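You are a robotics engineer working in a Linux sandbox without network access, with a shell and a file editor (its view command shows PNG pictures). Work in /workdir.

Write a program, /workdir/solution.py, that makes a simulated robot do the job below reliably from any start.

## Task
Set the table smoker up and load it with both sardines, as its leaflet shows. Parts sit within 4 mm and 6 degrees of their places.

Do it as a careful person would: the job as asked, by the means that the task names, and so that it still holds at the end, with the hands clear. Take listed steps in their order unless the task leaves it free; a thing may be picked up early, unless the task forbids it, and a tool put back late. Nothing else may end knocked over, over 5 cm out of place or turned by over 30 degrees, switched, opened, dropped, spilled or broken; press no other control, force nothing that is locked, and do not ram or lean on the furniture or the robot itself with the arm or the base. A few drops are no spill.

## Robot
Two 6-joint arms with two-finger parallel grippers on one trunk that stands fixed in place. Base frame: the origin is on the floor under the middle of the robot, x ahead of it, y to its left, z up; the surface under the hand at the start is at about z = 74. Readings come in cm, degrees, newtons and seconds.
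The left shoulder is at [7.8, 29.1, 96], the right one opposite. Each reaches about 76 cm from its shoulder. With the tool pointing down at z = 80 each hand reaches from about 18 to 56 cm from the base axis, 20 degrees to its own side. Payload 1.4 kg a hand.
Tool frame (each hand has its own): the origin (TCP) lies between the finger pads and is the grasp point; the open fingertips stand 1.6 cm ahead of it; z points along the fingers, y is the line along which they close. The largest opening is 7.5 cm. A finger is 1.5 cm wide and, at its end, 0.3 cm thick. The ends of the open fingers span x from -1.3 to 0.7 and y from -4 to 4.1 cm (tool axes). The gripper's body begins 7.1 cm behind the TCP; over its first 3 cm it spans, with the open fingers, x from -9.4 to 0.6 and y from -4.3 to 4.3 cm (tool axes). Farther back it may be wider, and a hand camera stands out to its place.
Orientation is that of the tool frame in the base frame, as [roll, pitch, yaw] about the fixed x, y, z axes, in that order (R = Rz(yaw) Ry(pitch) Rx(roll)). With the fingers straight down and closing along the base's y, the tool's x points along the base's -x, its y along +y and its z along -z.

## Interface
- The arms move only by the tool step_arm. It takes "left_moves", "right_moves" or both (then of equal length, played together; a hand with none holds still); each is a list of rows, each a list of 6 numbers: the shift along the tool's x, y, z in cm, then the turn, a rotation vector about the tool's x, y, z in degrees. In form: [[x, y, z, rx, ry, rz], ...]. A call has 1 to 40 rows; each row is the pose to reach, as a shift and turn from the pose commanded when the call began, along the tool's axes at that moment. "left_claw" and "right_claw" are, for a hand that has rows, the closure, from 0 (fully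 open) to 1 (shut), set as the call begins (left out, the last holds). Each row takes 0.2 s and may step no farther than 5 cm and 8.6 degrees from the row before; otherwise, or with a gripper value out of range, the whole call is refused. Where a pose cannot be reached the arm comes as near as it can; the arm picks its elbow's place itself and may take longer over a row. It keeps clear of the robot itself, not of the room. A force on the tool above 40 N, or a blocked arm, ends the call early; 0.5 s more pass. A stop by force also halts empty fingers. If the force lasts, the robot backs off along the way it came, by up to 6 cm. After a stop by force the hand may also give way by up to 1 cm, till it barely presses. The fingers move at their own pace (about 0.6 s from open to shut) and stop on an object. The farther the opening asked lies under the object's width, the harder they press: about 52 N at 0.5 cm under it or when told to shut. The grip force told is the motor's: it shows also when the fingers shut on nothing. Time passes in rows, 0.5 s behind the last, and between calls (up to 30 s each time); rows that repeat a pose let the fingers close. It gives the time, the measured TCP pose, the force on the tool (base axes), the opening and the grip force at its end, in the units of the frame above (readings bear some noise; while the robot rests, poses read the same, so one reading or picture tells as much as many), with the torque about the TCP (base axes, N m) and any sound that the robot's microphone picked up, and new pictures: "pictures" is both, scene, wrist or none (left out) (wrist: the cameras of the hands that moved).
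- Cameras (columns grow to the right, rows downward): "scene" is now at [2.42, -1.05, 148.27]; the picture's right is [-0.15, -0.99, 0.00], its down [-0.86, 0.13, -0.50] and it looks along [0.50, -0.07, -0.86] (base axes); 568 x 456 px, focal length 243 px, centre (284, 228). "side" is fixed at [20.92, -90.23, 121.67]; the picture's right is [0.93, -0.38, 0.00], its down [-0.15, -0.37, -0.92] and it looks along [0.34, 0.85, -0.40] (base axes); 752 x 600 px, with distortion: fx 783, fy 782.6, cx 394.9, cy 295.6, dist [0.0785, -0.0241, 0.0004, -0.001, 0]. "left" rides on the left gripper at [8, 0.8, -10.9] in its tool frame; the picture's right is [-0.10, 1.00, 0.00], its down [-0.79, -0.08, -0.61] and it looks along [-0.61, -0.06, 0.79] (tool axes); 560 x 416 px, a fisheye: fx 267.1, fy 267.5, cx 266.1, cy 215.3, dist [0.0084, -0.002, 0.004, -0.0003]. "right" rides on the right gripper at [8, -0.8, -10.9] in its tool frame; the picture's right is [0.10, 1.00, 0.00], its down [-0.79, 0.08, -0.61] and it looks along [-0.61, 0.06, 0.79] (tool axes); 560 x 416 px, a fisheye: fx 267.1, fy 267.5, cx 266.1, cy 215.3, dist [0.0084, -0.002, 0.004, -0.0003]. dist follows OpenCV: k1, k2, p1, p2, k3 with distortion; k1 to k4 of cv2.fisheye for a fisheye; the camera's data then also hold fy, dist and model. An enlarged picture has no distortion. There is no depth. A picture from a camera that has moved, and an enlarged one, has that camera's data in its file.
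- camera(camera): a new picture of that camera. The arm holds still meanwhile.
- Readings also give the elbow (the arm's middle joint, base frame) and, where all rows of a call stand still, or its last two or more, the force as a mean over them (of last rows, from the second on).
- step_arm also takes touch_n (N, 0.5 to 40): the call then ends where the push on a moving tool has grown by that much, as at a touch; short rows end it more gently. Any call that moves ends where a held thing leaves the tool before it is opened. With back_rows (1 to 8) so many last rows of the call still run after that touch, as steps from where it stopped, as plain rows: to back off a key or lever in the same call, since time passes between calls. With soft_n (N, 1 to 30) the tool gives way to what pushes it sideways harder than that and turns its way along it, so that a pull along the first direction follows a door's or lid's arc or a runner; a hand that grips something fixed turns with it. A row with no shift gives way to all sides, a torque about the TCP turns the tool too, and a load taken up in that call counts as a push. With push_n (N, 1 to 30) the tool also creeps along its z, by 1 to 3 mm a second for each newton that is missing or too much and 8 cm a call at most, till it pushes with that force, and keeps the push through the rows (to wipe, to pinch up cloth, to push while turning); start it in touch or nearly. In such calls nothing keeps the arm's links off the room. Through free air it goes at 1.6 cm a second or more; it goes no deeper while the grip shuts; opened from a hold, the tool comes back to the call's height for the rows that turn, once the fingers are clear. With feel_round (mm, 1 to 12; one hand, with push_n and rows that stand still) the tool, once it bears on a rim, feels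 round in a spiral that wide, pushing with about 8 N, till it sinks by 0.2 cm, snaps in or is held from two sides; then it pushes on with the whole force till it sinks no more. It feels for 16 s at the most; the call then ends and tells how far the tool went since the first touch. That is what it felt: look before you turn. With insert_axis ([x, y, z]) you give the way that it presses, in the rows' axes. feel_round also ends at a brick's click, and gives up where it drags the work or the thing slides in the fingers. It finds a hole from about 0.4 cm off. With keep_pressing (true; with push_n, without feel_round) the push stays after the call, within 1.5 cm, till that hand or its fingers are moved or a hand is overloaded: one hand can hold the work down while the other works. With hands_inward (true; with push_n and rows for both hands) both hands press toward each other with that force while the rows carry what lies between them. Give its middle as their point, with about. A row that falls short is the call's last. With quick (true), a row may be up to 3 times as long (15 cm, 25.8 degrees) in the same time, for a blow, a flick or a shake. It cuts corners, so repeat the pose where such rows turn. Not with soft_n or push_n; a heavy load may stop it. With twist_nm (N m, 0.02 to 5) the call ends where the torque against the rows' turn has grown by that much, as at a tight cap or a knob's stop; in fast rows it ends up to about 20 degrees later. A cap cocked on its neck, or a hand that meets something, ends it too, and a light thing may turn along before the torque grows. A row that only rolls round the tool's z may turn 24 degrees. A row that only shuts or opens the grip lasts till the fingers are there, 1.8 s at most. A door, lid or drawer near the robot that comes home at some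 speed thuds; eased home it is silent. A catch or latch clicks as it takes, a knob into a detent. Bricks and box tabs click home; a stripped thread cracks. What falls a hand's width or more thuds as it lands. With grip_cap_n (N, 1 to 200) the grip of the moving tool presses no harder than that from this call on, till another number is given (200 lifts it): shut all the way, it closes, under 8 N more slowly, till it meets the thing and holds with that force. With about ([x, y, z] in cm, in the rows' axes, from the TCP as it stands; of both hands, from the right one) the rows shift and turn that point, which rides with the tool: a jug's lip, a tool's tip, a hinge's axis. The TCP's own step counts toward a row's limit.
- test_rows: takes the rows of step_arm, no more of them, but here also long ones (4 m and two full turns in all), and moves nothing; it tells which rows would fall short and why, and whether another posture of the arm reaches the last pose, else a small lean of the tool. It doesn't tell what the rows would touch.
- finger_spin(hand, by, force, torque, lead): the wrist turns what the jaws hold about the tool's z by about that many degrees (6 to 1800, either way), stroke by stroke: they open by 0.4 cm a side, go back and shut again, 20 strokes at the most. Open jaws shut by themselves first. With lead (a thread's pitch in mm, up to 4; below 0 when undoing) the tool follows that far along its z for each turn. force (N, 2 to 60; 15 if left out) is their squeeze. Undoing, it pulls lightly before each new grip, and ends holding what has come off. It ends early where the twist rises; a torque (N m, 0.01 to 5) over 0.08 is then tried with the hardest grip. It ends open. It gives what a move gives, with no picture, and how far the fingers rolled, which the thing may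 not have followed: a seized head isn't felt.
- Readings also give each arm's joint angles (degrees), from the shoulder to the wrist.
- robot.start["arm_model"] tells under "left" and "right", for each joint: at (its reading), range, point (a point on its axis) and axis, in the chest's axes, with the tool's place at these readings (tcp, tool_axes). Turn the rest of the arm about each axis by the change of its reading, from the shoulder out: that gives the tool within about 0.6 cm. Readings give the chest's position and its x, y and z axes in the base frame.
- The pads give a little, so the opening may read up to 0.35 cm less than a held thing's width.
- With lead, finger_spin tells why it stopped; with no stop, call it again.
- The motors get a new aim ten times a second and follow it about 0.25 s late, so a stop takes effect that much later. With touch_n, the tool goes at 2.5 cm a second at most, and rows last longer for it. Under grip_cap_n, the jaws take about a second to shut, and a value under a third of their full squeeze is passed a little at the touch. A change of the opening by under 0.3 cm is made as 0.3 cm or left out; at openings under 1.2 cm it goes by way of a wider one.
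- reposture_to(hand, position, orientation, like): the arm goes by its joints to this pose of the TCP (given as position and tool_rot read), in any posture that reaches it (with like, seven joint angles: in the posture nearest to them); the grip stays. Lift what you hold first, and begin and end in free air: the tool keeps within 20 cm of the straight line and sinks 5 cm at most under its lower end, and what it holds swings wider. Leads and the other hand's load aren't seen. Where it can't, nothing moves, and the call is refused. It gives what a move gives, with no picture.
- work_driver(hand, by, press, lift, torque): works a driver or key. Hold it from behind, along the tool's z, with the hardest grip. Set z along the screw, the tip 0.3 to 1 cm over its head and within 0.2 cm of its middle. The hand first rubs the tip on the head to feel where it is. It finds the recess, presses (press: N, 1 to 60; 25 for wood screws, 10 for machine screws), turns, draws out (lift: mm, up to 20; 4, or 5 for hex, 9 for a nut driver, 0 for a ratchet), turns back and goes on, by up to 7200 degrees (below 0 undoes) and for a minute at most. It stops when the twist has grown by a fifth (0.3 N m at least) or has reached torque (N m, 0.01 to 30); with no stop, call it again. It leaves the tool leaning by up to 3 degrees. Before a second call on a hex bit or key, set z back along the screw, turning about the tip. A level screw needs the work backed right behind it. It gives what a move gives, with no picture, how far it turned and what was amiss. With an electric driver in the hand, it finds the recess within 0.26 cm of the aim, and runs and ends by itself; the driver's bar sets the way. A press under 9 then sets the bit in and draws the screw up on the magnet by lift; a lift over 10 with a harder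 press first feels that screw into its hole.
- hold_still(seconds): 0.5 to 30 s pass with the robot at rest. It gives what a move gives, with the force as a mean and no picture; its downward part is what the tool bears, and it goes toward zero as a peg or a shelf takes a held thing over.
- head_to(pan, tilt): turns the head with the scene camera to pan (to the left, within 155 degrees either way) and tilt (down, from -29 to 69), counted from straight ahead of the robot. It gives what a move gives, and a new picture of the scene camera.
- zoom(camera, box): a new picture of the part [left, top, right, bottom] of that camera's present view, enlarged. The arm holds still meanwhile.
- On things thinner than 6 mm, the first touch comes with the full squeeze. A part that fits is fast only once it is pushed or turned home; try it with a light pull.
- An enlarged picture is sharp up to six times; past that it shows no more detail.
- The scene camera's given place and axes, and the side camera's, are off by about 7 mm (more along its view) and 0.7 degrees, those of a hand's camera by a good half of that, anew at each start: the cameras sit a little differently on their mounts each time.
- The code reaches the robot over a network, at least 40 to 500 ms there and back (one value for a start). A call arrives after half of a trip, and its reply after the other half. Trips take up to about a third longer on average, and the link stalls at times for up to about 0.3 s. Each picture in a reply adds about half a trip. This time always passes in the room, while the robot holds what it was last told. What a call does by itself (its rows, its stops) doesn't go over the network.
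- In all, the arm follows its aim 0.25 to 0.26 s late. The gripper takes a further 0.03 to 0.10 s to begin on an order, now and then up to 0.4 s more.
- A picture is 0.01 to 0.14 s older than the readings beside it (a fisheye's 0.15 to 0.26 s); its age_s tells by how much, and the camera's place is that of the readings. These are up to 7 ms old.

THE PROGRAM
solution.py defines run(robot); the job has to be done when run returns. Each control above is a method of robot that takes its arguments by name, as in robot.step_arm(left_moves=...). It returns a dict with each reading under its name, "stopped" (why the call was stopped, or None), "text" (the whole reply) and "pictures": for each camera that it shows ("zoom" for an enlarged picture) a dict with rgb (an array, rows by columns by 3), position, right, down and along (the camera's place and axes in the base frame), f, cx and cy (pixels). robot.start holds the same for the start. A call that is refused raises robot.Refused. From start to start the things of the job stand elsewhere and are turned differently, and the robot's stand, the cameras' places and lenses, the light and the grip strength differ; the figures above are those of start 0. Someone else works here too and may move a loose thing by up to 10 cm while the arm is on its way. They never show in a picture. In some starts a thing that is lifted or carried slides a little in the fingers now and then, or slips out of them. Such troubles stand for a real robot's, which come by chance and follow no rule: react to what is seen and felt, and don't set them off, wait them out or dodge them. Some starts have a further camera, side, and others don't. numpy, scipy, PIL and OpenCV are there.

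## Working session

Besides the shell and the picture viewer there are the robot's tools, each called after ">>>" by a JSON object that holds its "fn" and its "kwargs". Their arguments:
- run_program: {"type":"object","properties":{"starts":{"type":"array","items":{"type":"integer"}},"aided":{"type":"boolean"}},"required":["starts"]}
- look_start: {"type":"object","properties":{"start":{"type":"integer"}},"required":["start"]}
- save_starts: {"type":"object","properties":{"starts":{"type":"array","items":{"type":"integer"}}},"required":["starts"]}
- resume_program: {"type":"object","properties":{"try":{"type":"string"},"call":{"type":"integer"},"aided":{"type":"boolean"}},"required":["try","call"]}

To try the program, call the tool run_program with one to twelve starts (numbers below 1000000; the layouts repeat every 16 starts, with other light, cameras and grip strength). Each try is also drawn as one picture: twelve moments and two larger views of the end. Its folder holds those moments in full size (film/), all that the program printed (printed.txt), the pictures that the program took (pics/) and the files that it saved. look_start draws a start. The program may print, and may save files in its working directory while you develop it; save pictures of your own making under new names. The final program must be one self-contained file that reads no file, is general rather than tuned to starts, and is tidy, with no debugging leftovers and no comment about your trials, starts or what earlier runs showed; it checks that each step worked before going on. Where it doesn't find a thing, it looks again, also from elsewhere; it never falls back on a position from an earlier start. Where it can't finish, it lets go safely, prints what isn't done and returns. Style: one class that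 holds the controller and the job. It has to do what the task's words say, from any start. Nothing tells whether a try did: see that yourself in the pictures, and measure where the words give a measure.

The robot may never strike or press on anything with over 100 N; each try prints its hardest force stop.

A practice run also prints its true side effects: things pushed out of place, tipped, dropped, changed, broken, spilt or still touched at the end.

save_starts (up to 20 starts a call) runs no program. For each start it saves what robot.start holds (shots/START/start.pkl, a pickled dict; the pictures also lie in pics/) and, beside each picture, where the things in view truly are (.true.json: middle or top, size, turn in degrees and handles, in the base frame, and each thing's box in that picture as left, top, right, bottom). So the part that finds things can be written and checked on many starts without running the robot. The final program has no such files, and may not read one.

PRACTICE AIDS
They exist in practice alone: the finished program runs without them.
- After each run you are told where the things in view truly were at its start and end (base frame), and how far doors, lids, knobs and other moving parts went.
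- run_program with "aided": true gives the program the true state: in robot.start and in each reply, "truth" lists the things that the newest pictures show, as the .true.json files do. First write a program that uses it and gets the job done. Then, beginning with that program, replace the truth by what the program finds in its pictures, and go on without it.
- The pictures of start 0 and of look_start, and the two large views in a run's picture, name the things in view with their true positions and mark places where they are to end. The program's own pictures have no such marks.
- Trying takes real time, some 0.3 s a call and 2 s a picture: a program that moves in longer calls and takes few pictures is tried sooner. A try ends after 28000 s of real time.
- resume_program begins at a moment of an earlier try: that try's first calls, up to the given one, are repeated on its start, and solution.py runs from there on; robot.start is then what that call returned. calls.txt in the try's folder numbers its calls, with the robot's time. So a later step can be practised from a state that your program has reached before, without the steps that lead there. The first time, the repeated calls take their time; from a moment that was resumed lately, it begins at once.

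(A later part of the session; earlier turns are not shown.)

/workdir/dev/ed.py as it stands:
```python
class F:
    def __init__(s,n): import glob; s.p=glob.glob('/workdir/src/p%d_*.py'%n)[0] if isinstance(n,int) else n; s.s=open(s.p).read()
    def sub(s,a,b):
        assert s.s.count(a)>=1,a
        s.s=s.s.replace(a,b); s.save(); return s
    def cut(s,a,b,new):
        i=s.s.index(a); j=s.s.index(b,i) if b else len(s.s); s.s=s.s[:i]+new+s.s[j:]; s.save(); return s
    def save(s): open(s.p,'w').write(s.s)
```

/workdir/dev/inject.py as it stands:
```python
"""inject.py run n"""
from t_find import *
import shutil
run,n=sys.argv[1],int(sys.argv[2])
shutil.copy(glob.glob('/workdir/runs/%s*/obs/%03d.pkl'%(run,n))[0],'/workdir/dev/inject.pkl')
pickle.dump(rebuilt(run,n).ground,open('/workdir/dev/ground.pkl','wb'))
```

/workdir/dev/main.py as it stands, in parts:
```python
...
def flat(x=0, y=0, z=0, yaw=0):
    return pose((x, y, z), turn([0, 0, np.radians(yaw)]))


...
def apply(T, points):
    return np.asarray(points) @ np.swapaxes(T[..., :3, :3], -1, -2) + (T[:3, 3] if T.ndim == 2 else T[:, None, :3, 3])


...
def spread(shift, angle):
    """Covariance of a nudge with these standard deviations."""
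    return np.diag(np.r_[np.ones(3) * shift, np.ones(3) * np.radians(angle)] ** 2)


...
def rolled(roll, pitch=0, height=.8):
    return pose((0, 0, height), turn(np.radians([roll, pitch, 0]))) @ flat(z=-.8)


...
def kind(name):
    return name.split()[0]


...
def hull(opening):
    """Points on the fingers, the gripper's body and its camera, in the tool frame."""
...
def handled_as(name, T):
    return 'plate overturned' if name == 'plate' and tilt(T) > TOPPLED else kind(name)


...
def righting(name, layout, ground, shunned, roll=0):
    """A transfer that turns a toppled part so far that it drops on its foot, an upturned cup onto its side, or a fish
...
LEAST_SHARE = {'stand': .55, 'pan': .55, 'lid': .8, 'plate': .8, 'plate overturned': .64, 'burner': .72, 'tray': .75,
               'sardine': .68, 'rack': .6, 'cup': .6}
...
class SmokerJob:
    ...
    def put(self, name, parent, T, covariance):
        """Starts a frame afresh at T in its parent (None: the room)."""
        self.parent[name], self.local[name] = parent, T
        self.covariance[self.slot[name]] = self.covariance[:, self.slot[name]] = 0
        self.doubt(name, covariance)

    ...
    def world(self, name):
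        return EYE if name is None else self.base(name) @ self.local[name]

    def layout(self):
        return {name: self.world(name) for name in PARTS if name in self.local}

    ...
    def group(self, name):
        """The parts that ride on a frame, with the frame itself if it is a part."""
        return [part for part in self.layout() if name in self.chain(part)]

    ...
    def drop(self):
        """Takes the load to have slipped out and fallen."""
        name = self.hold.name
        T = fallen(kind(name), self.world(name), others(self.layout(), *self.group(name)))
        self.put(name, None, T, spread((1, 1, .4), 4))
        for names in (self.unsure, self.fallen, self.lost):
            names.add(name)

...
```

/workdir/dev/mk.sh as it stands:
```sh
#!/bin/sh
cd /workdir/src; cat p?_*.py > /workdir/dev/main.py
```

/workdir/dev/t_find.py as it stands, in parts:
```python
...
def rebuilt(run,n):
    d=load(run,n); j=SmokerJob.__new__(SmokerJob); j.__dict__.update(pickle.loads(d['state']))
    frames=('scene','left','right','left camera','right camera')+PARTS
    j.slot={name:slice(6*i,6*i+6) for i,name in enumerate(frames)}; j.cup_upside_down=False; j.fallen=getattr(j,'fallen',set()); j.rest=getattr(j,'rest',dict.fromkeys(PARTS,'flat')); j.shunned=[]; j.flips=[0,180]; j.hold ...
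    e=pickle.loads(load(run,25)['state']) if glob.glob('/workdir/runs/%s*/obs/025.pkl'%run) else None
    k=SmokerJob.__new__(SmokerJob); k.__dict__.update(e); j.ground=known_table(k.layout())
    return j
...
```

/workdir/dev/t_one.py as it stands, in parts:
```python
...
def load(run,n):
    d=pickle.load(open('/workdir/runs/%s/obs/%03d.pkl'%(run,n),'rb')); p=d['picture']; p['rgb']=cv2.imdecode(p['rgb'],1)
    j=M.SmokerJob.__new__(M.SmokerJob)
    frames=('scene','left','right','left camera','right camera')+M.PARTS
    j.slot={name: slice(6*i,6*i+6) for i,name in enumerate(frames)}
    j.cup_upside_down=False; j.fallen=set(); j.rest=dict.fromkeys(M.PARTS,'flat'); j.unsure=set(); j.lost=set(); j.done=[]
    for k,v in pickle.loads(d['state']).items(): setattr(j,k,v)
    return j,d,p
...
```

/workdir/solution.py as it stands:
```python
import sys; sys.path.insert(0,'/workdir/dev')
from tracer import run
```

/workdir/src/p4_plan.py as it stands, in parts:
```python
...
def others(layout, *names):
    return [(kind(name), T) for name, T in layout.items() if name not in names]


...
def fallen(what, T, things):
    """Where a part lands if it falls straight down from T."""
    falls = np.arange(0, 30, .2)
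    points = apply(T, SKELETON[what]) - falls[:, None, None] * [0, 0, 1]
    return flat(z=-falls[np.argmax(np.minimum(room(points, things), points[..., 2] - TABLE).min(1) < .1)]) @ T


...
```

View /workdir/runs/045_start200/film.png

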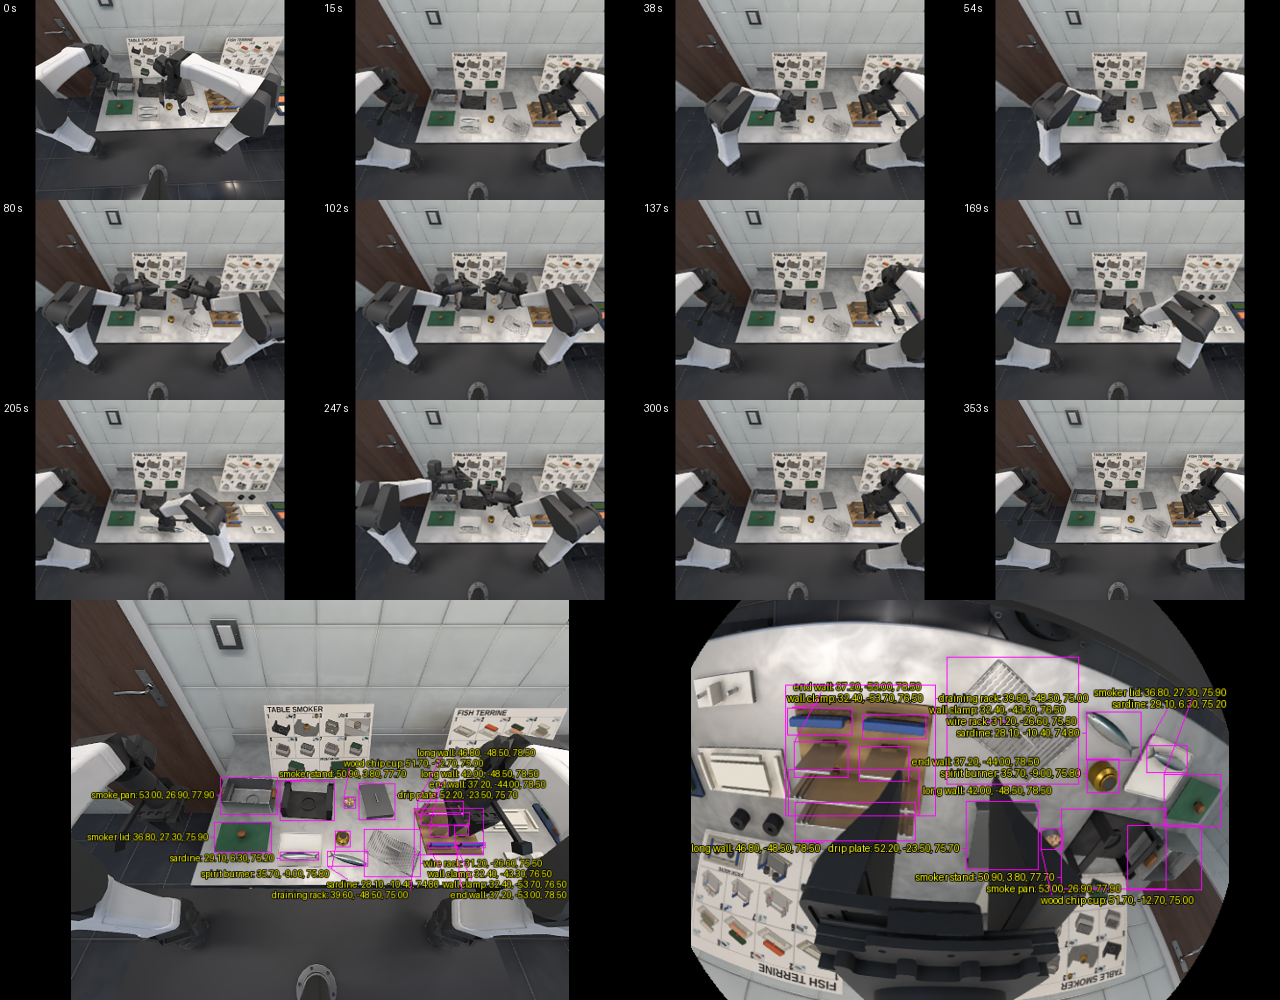

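```bash
cd /workdir/dev; export OMP_NUM_THREADS=1; cat > _e.py <<'E'
from ed import F
F(5).sub('''        """Takes the load to have slipped out and fallen."""
        name = self.hold.name
        T = fallen(kind(name), self.world(name), others(self.layout(), *self.group(name)))
        self.put(name, None, T, spread((1, 1, .4), 4))
''','''        """Takes the load to have slipped out and fallen, a fish onto its side till a look tells otherwise."""
        name, T = self.hold.name, self.world(self.hold.name)
        if kind(name) == 'sardine':
            T, self.rest[name] = T @ rolled(-np.degrees(np.arctan2(*T[2, 1:3]))), 'flat'
        self.put(name, None, fallen(kind(name), T, others(self.layout(), *self.group(name))), spread((1, 1, .4), 4))
''')
F(5).sub('''        (name, hand, grasp, _, lag), self.hold = self.hold, None
''','''        if self.group(self.hold.hand) and self.rest[self.hold.name] != 'flat':
            self.drop()
        (name, hand, grasp, _, lag), self.hold = self.hold, None
''')
E
python3 _e.py; sh mk.sh; rm -f flip; python3 inject.py 043_start204 269; echo 6 > limit; python3 - <<'E'
import pickle
s=pickle.loads(pickle.load(open('/workdir/dev/inject.pkl','rb'))['state']); print(s['unsure'],s['lost'],s['done'])
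E
```

```text
{'sardine 1'} {'sardine 1'} ['burner', 'pan', 'cup', 'plate', 'rack']
```

>>> {"fn": "resume_program", "kwargs": {"try": "043_start204", "call": 630, "aided": true}}

```text
start 204: the program ran to its end; ended at 2304 s after 219 calls; force stops 0; side effects: none; picture: runs/046_start204/film.png
truly, at the start (base frame, cm): smoker stand middle [55.0, -5.6, 77.7], turned -99.0 degrees; spirit burner middle [41.8, -15.8, 75.8], turned -71.0 degrees; smoke pan middle [53.1, 23.1, 77.9], turned -73.0 degrees; wood chip cup middle [32.6, -17.0, 75.0], turned -137.0 degrees; drip plate middle [62.9, -29.6, 75.7], turned -110.0 degrees; wire rack middle [42.0, -32.1, 75.5], turned -93.0 degrees; sardine middle [34.2, 1.5, 75.2], turned -92.0 degrees; sardine middle [39.8, 1.3, 75.2], turned -92.0 degrees; smoker lid middle [33.6, 24.1, 75.9], turned -72.0 degrees; sardine tray middle [37.0, 1.4, 74.4], turned -92.0 degrees; wall clamp middle [37.4, -48.3, 76.5], turned 0.0 degrees; end wall middle [42.2, -49.0, 78.5], turned -90.0 degrees
truly, at the end (base frame, cm): smoker stand middle [48.9, -11.4, 77.7], turned -99.0 degrees; spirit burner middle [49.0, -11.4, 76.4], turned -19.0 degrees; smoke pan middle [48.9, -11.5, 84.1], turned -99.0 degrees; wood chip cup middle [48.9, -11.6, 81.6], turned 107.0 degrees; drip plate middle [49.0, -11.6, 82.3], turned -100.0 degrees; wire rack middle [48.9, -11.4, 85.7], turned -100.0 degrees; sardine middle [45.7, 28.7, 75.1], turned 82.0 degrees; sardine middle [39.8, 1.3, 75.2], turned -92.0 degrees; smoker lid middle [33.6, 24.1, 75.9], turned -72.0 degrees; wall clamp middle [37.4, -48.3, 76.5], turned 0.0 degrees; end wall middle [42.2, -49.0, 78.5], turned -90.0 degrees; wall clamp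 middle [37.4, -58.7, 76.5], turned 0.0 degrees; long wall middle [47.0, -53.5, 78.5], turned -90.0 degrees; end wall middle [42.2, -58.0, 78.5], turned -90.0 degrees; draining rack middle [44.6, -53.5, 75.0], turned -90.0 degrees; long wall middle [51.8, -53.5, 78.5], turned -90.0 degrees
done 5 looks 126 real 1819 [(1369, 'put sardine 1'), (1492, 'not found: sardine 1'), (1605, 'not found: sardine 1'), (1722, 'not found: sardine 1'), (1818, 'sardine 1 does not lie as it did'), (1893, 'not found: sardine 1'), (1982, 'not found: sardine 1'), (2061, 'not found: sardine 1'), (2138, 'not found: sardine 1'), (2209, 'not found: sardine 1'), (2294, 'sardine 1 does not lie as it did'), (2303, 'Not done: sardine 1, sardine 2, lid')]
```

```bash
cd /workdir/dev; rm -f inject.pkl limit flip drops; grep -v "drive\|  ->" ../runs/046_start204/trace.txt | cut -c1-150 | sed -n '1,75p'; export OMP_NUM_THREADS=1; python3 ov.py 046_start204 h2.png c4 k.6 2 4 7 8 9 13 14 17 2>&1 | tail -3
```

```text
REST sardine 1 flat -> back up true tilt 49
   #1 s sar1*84 [-.00 .01 -.00][-0.0 -0.0 -0.1] 
FOUND sar[49 31]45 missing 
PICK sardine 1 left lean 10 [-1.3 0.0 1.8] side -135 t=1315
  move l 20 dq [-15.5 41.3 -24.3 -23.5 5.1 -61.3] qerr [-0.0 -0.2 0.4 -0.1 0.2 -0.2] err [-.12 .04 .00] F [-0 1 2]
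  grip left 4.3 -> 4.3 0.0
   #2 l sar1*67 [.26 .09 .32][-0.7 -1.5 1.7] 
  move l 9 dq [0.1 4.4 4.2 -9.1 0.1 2.7] qerr [0.1 0.2 0.2 -0.0 0.1 0.0] err [-.19 .12 -.20] F [-1 -1 2]
   #3 l sar1*70 [.07 .27 -.01][0.9 0.1 0.4] 
   #4 l sar1*72 [.06 .02 .01][0.1 0.2 0.2] 
 steer left 1 [-.02 .02] side 0.04 z[-.00 .07]
 lower left 0.1 5 [.11 .07] side 0.14 z[-.01 .02] F [-1 -0 2]
   #5 l sar1*66 [-.07 -.02 -.03][0.1 0.3 -0.0] 
  grip left 0.0 -> 1.94 6.9
  move l 9 dq [0.0 -3.9 -1.8 5.7 -0.0 0.0] qerr [-0.1 -0.1 -0.5 0.0 0.1 -0.0] err [.36 -.06 .28] F [0 1 -3]
   #6 l sar1*67 [.01 .00 .13][0.0 1.2 2.9] 
PUT sardine 1 [44.4 29.9 74.9] 80
  move l 20 dq [3.2 -27.5 55.4 -57.0 -5.9 -36.0] qerr [-0.0 -0.3 -0.1 0.2 0.2 0.2] err [.09 .04 .20] F [5 1 -3]
   #7 l sar1*54 [.02 -.01 .02][-0.1 0.7 0.3] 
   #8 s  [.00 .00 .00][0.0 0.0 0.0] 
  move l 7 dq [-0.3 6.8 3.3 -11.0 -1.1 -1.1] qerr [-0.1 0.7 -0.2 0.7 -0.2 -0.0] err [-.34 -.15 -.53] F [0 0 3]
   #9 l sar1*55 [.01 -.01 .02][-0.2 0.4 0.2] 
   #10 s  [.04 .02 -.04][-0.3 0.1 0.2] 
  move l 4 dq [-0.8 2.2 0.2 -3.6 1.5 -0.5] qerr [0.2 -0.0 0.4 -0.3 -0.0 -0.1] err [-.19 .13 -.08] F [1 1 3]
 lower sardine 1 -0.1 2 [-.14 .12] side 0.21 z[-.08 -.05] F [0 2 3]
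DROP sardine 1 from 74.8 [44.1 29.9 73.2]
 relax left
  grip left 3.3 -> 3.32 0.0
  move l 12 dq [0.0 -13.9 -1.1 15.0 -0.0 0.0] qerr [-0.1 -0.5 -0.1 -0.6 0.0 -0.0] err [.43 -.03 .57] F [-0 0 -4]
REST sardine 1 flat -> back up true tilt 49
   #11 l sar1*92 [-.74 -.19 1.56][-0.5 5.4 3.9] 
  move l 27 dq [12.3 -15.2 -33.8 91.6 2.1 95.5] qerr [-0.0 0.1 -0.4 0.3 -0.0 -0.2] err [.04 -.04 .12] F [4 1 1]
   #12 s   
   #13 s   
   #14 s sar1*62 [.01 .08 -.06][-0.8 0.6 -0.5] 
   #15 s sar1*63 [.15 -.00 .00][0.0 0.0 0.0] 
  move l 15 dq [-33.0 23.3 -26.7 5.5 -0.8 -32.0] qerr [-0.1 0.0 0.0 0.3 -0.3 -0.1] err [-.18 -.09 .01] F [-6 3 -3]
   #16 l   
   #17 l sar1*44 [.00 -.00 .01][0.0 0.0 -0.0] 
   #18 l sar1*56 [-.10 -.19 -.14][0.0 -1.1 1.5] 
  move l 11 dq [0.2 12.6 -21.3 -12.0 5.2 0.6] qerr [0.0 -0.7 0.7 -0.2 0.1 -0.1] err [-.18 .10 .20] F [-8 3 -3]
   #19 l   
  move l 19 dq [32.0 -33.2 46.8 6.3 -5.3 31.0] qerr [-0.0 -0.0 -0.2 -0.4 -0.0 -0.1] err [.28 .05 .07] F [5 -1 1]
  move r 15 dq [33.3 20.6 -27.7 3.5 -2.9 35.0] qerr [-0.3 0.1 0.1 0.4 0.0 -0.2] err [-.16 -.21 -.08] F [-6 -3 -2]
   #20 r   
  move r 10 dq [-0.9 6.1 -5.9 -21.1 -1.3 -0.8] qerr [0.1 -0.0 -0.6 -0.2 -0.4 0.0] err [.30 .06 .36] F [-5 -1 -2]
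   #21 r   
   #22 r  [.01 -.00 .01][-0.0 0.0 0.0] 
   #23 r  [.00 -.00 .00][-0.0 0.0 0.0] 
FOUND  missing {'sardine 1'}
TROUBLE not found: sardine 1
  move r 20 dq [-35.6 -28.4 33.4 16.6 8.3 -33.6] qerr [0.1 -0.5 0.2 0.2 0.0 0.0] err [-.17 .10 .12] F [5 0 1]
   #24 s   
   #25 s   
   #26 s sar1*62 [.23 .06 -.04][0.0 0.1 0.1] 
   #27 s sar1*60 [.13 .00 -.00][0.0 -0.1 -0.1] 
  move l 15 dq [-32.8 24.1 -28.8 5.6 -0.7 -32.4] qerr [0.1 -0.5 1.2 -0.3 0.1 -0.1] err [-.33 .15 -.16] F [-7 3 -3]
   #28 l   
  move l 11 dq [-0.7 11.3 -19.9 -11.1 5.7 0.5] qerr [0.1 0.6 -1.6 0.9 -0.1 0.1] err [.17 -.01 .28] F [-10 4 -4]
   #29 l   
   #30 l  [.36 -.35 -.45][-0.1 -1.7 1.1] 
  move l 19 dq [31.3 -35.3 50.0 4.9 -4.7 30.2] qerr [0.1 -0.5 0.5 -0.0 -0.1 0.0] err [-.23 -.04 -.02] F [4 0 0]
  move r 15 dq [30.5 19.1 -24.3 1.3 0.6 34.0] qerr [0.1 -0.1 0.7 -0.1 -0.1 -0.0] err [-.28 -.03 -.23] F [-4 -1 -2]
   #31 r   
   #32 r sar1*17 [-.00 .01 -.01][-0.0 -0.0 -0.0] 
  move r 11 dq [1.5 8.6 -10.5 -18.1 -5.3 -0.6] qerr [0.1 -0.1 -0.3 -0.0 -0.4 0.2] err [.12 .03 .25] F [-6 -2 -3]
   #33 r   
   #34 r  [-.00 .00 -.00][0.0 -0.0 -0.0] 
   #35 r  [-.00 -.00 .00][-0.0 -0.0 -0.0] 
FOUND  missing {'sardine 1'}
TROUBLE not found: sardine 1
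  move r 19 dq [-34.9 -28.9 34.1 16.2 8.2 -33.0] qerr [0.0 -0.8 0.0 0.4 0.1 0.1] err [-.18 .12 .30] F [5 -1 1]
   #36 s   
   #37 s   
   #38 s sar1*55 [.09 .06 -.03][-0.0 -0.1 -0.1] 
```

View /workdir/v/h2.png

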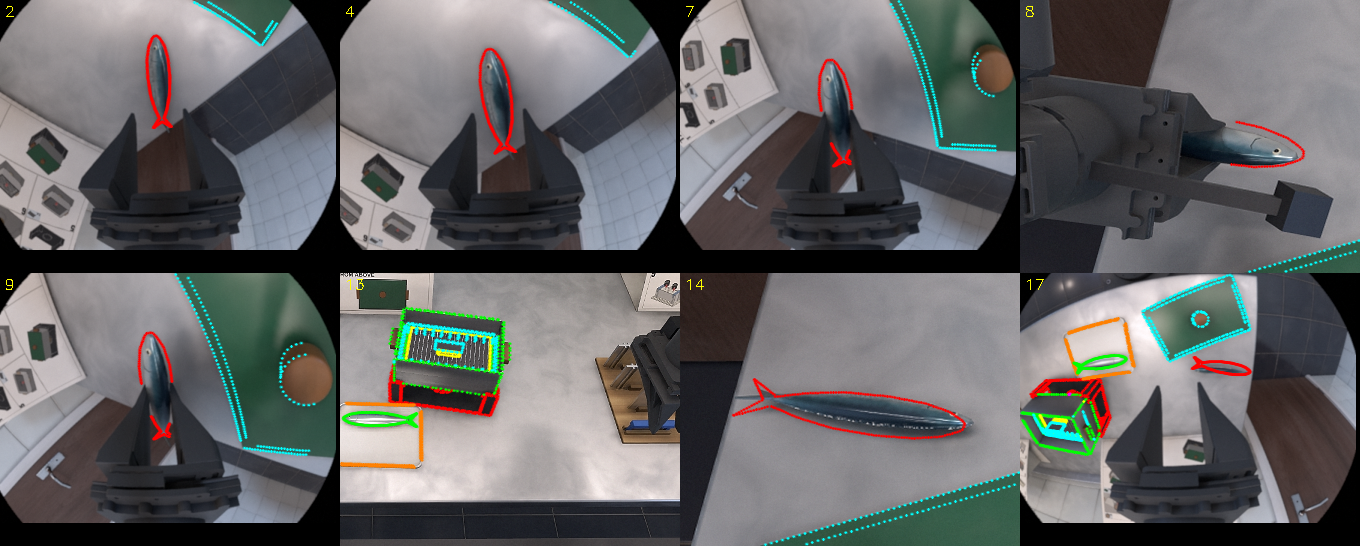

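```bash
cd /workdir/dev; export OMP_NUM_THREADS=1; cat > _e.py <<'E'
from ed import F
F(5).sub("32 if self.rest[name] == 'belly up' else -32","48 if self.rest[name] == 'belly up' else -48")
F(5).sub("plan.grasp._replace(width=2.3)","plan.grasp._replace(width=2.2)")
F(4).sub("rolled(roll, 0, 1.6)","rolled(roll, 0, 2.1)")
F(5).sub("""        return LEAST_SHARE[handled_as(name, self.world(name))]
""","""        return LEAST_SHARE[handled_as(name, self.world(name))] - .1 * (self.rest[name] in ('belly up', 'back up'))
""")
E
python3 _e.py; sh mk.sh; cat > _t.py <<'E'
from t_find import *
j=rebuilt('046_start204',15); L=j.layout(); j.ground=pickle.load(open('ground.pkl','rb')); L['sardine 1']=flat(45.7,28.7,74,82)
for r in (48,-48):
    p=righting('sardine 1',L,j.ground,[],r); print(p.cost,p.hand,p.goal[:3,3], apply(p.goal@p.grasp.pose,hull(3.3))[:,2].min())
E
sed -i 's/^j=rebuilt.*/d=load("046_start204",15); j=SmokerJob.__new__(SmokerJob); j.__dict__.update(pickle.loads(d["state"])); L=j.layout(); j.ground=pickle.load(open("ground.pkl","rb")); L["sardine 1"]=flat(45.7,28.7,74,82)/' _t.py; timeout 60 python3 _t.py
mkdir -p ../src_bak15; cp ../src/*.py ../src_bak15/; cp main.py ../solution.py; python3 -m py_compile ../solution.py && awk 'length>120' ../solution.py | wc -l; grep -n "open(\|import \|pickle" ../solution.py; head -20 ../solution.py; uptime
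```

```text
1.0565806468562866 left [ 38.6 -16.1  75.6] 74.29024717873357
1.1376840666926142 left [ 36.6 -16.1  75.6] 74.29024717873357
0
2:import heapq
3:import itertools
4:from collections import Counter, namedtuple
6:import cv2
7:import numpy as np
8:from scipy.spatial import ConvexHull
9:from scipy.spatial.distance import cdist
10:from scipy.spatial.transform import Rotation
"""Sets up the table smoker and loads it with both sardines. Lengths are in cm, angles in degrees."""
import heapq
import itertools
from collections import Counter, namedtuple

import cv2
import numpy as np
from scipy.spatial import ConvexHull
from scipy.spatial.distance import cdist
from scipy.spatial.transform import Rotation

TABLE = 74.0
TOPPLED = 60  # the tilt from which on a part no longer counts as upright
HANDS = ('left', 'right')
EYE = np.eye(4)


# ---------------------------------------------------------------- poses

def pose(position=(0, 0, 0), axes=np.eye(3)):
 03:39:29 up 21:51,  0 users,  load average: 0.37, 0.31, 0.33
```

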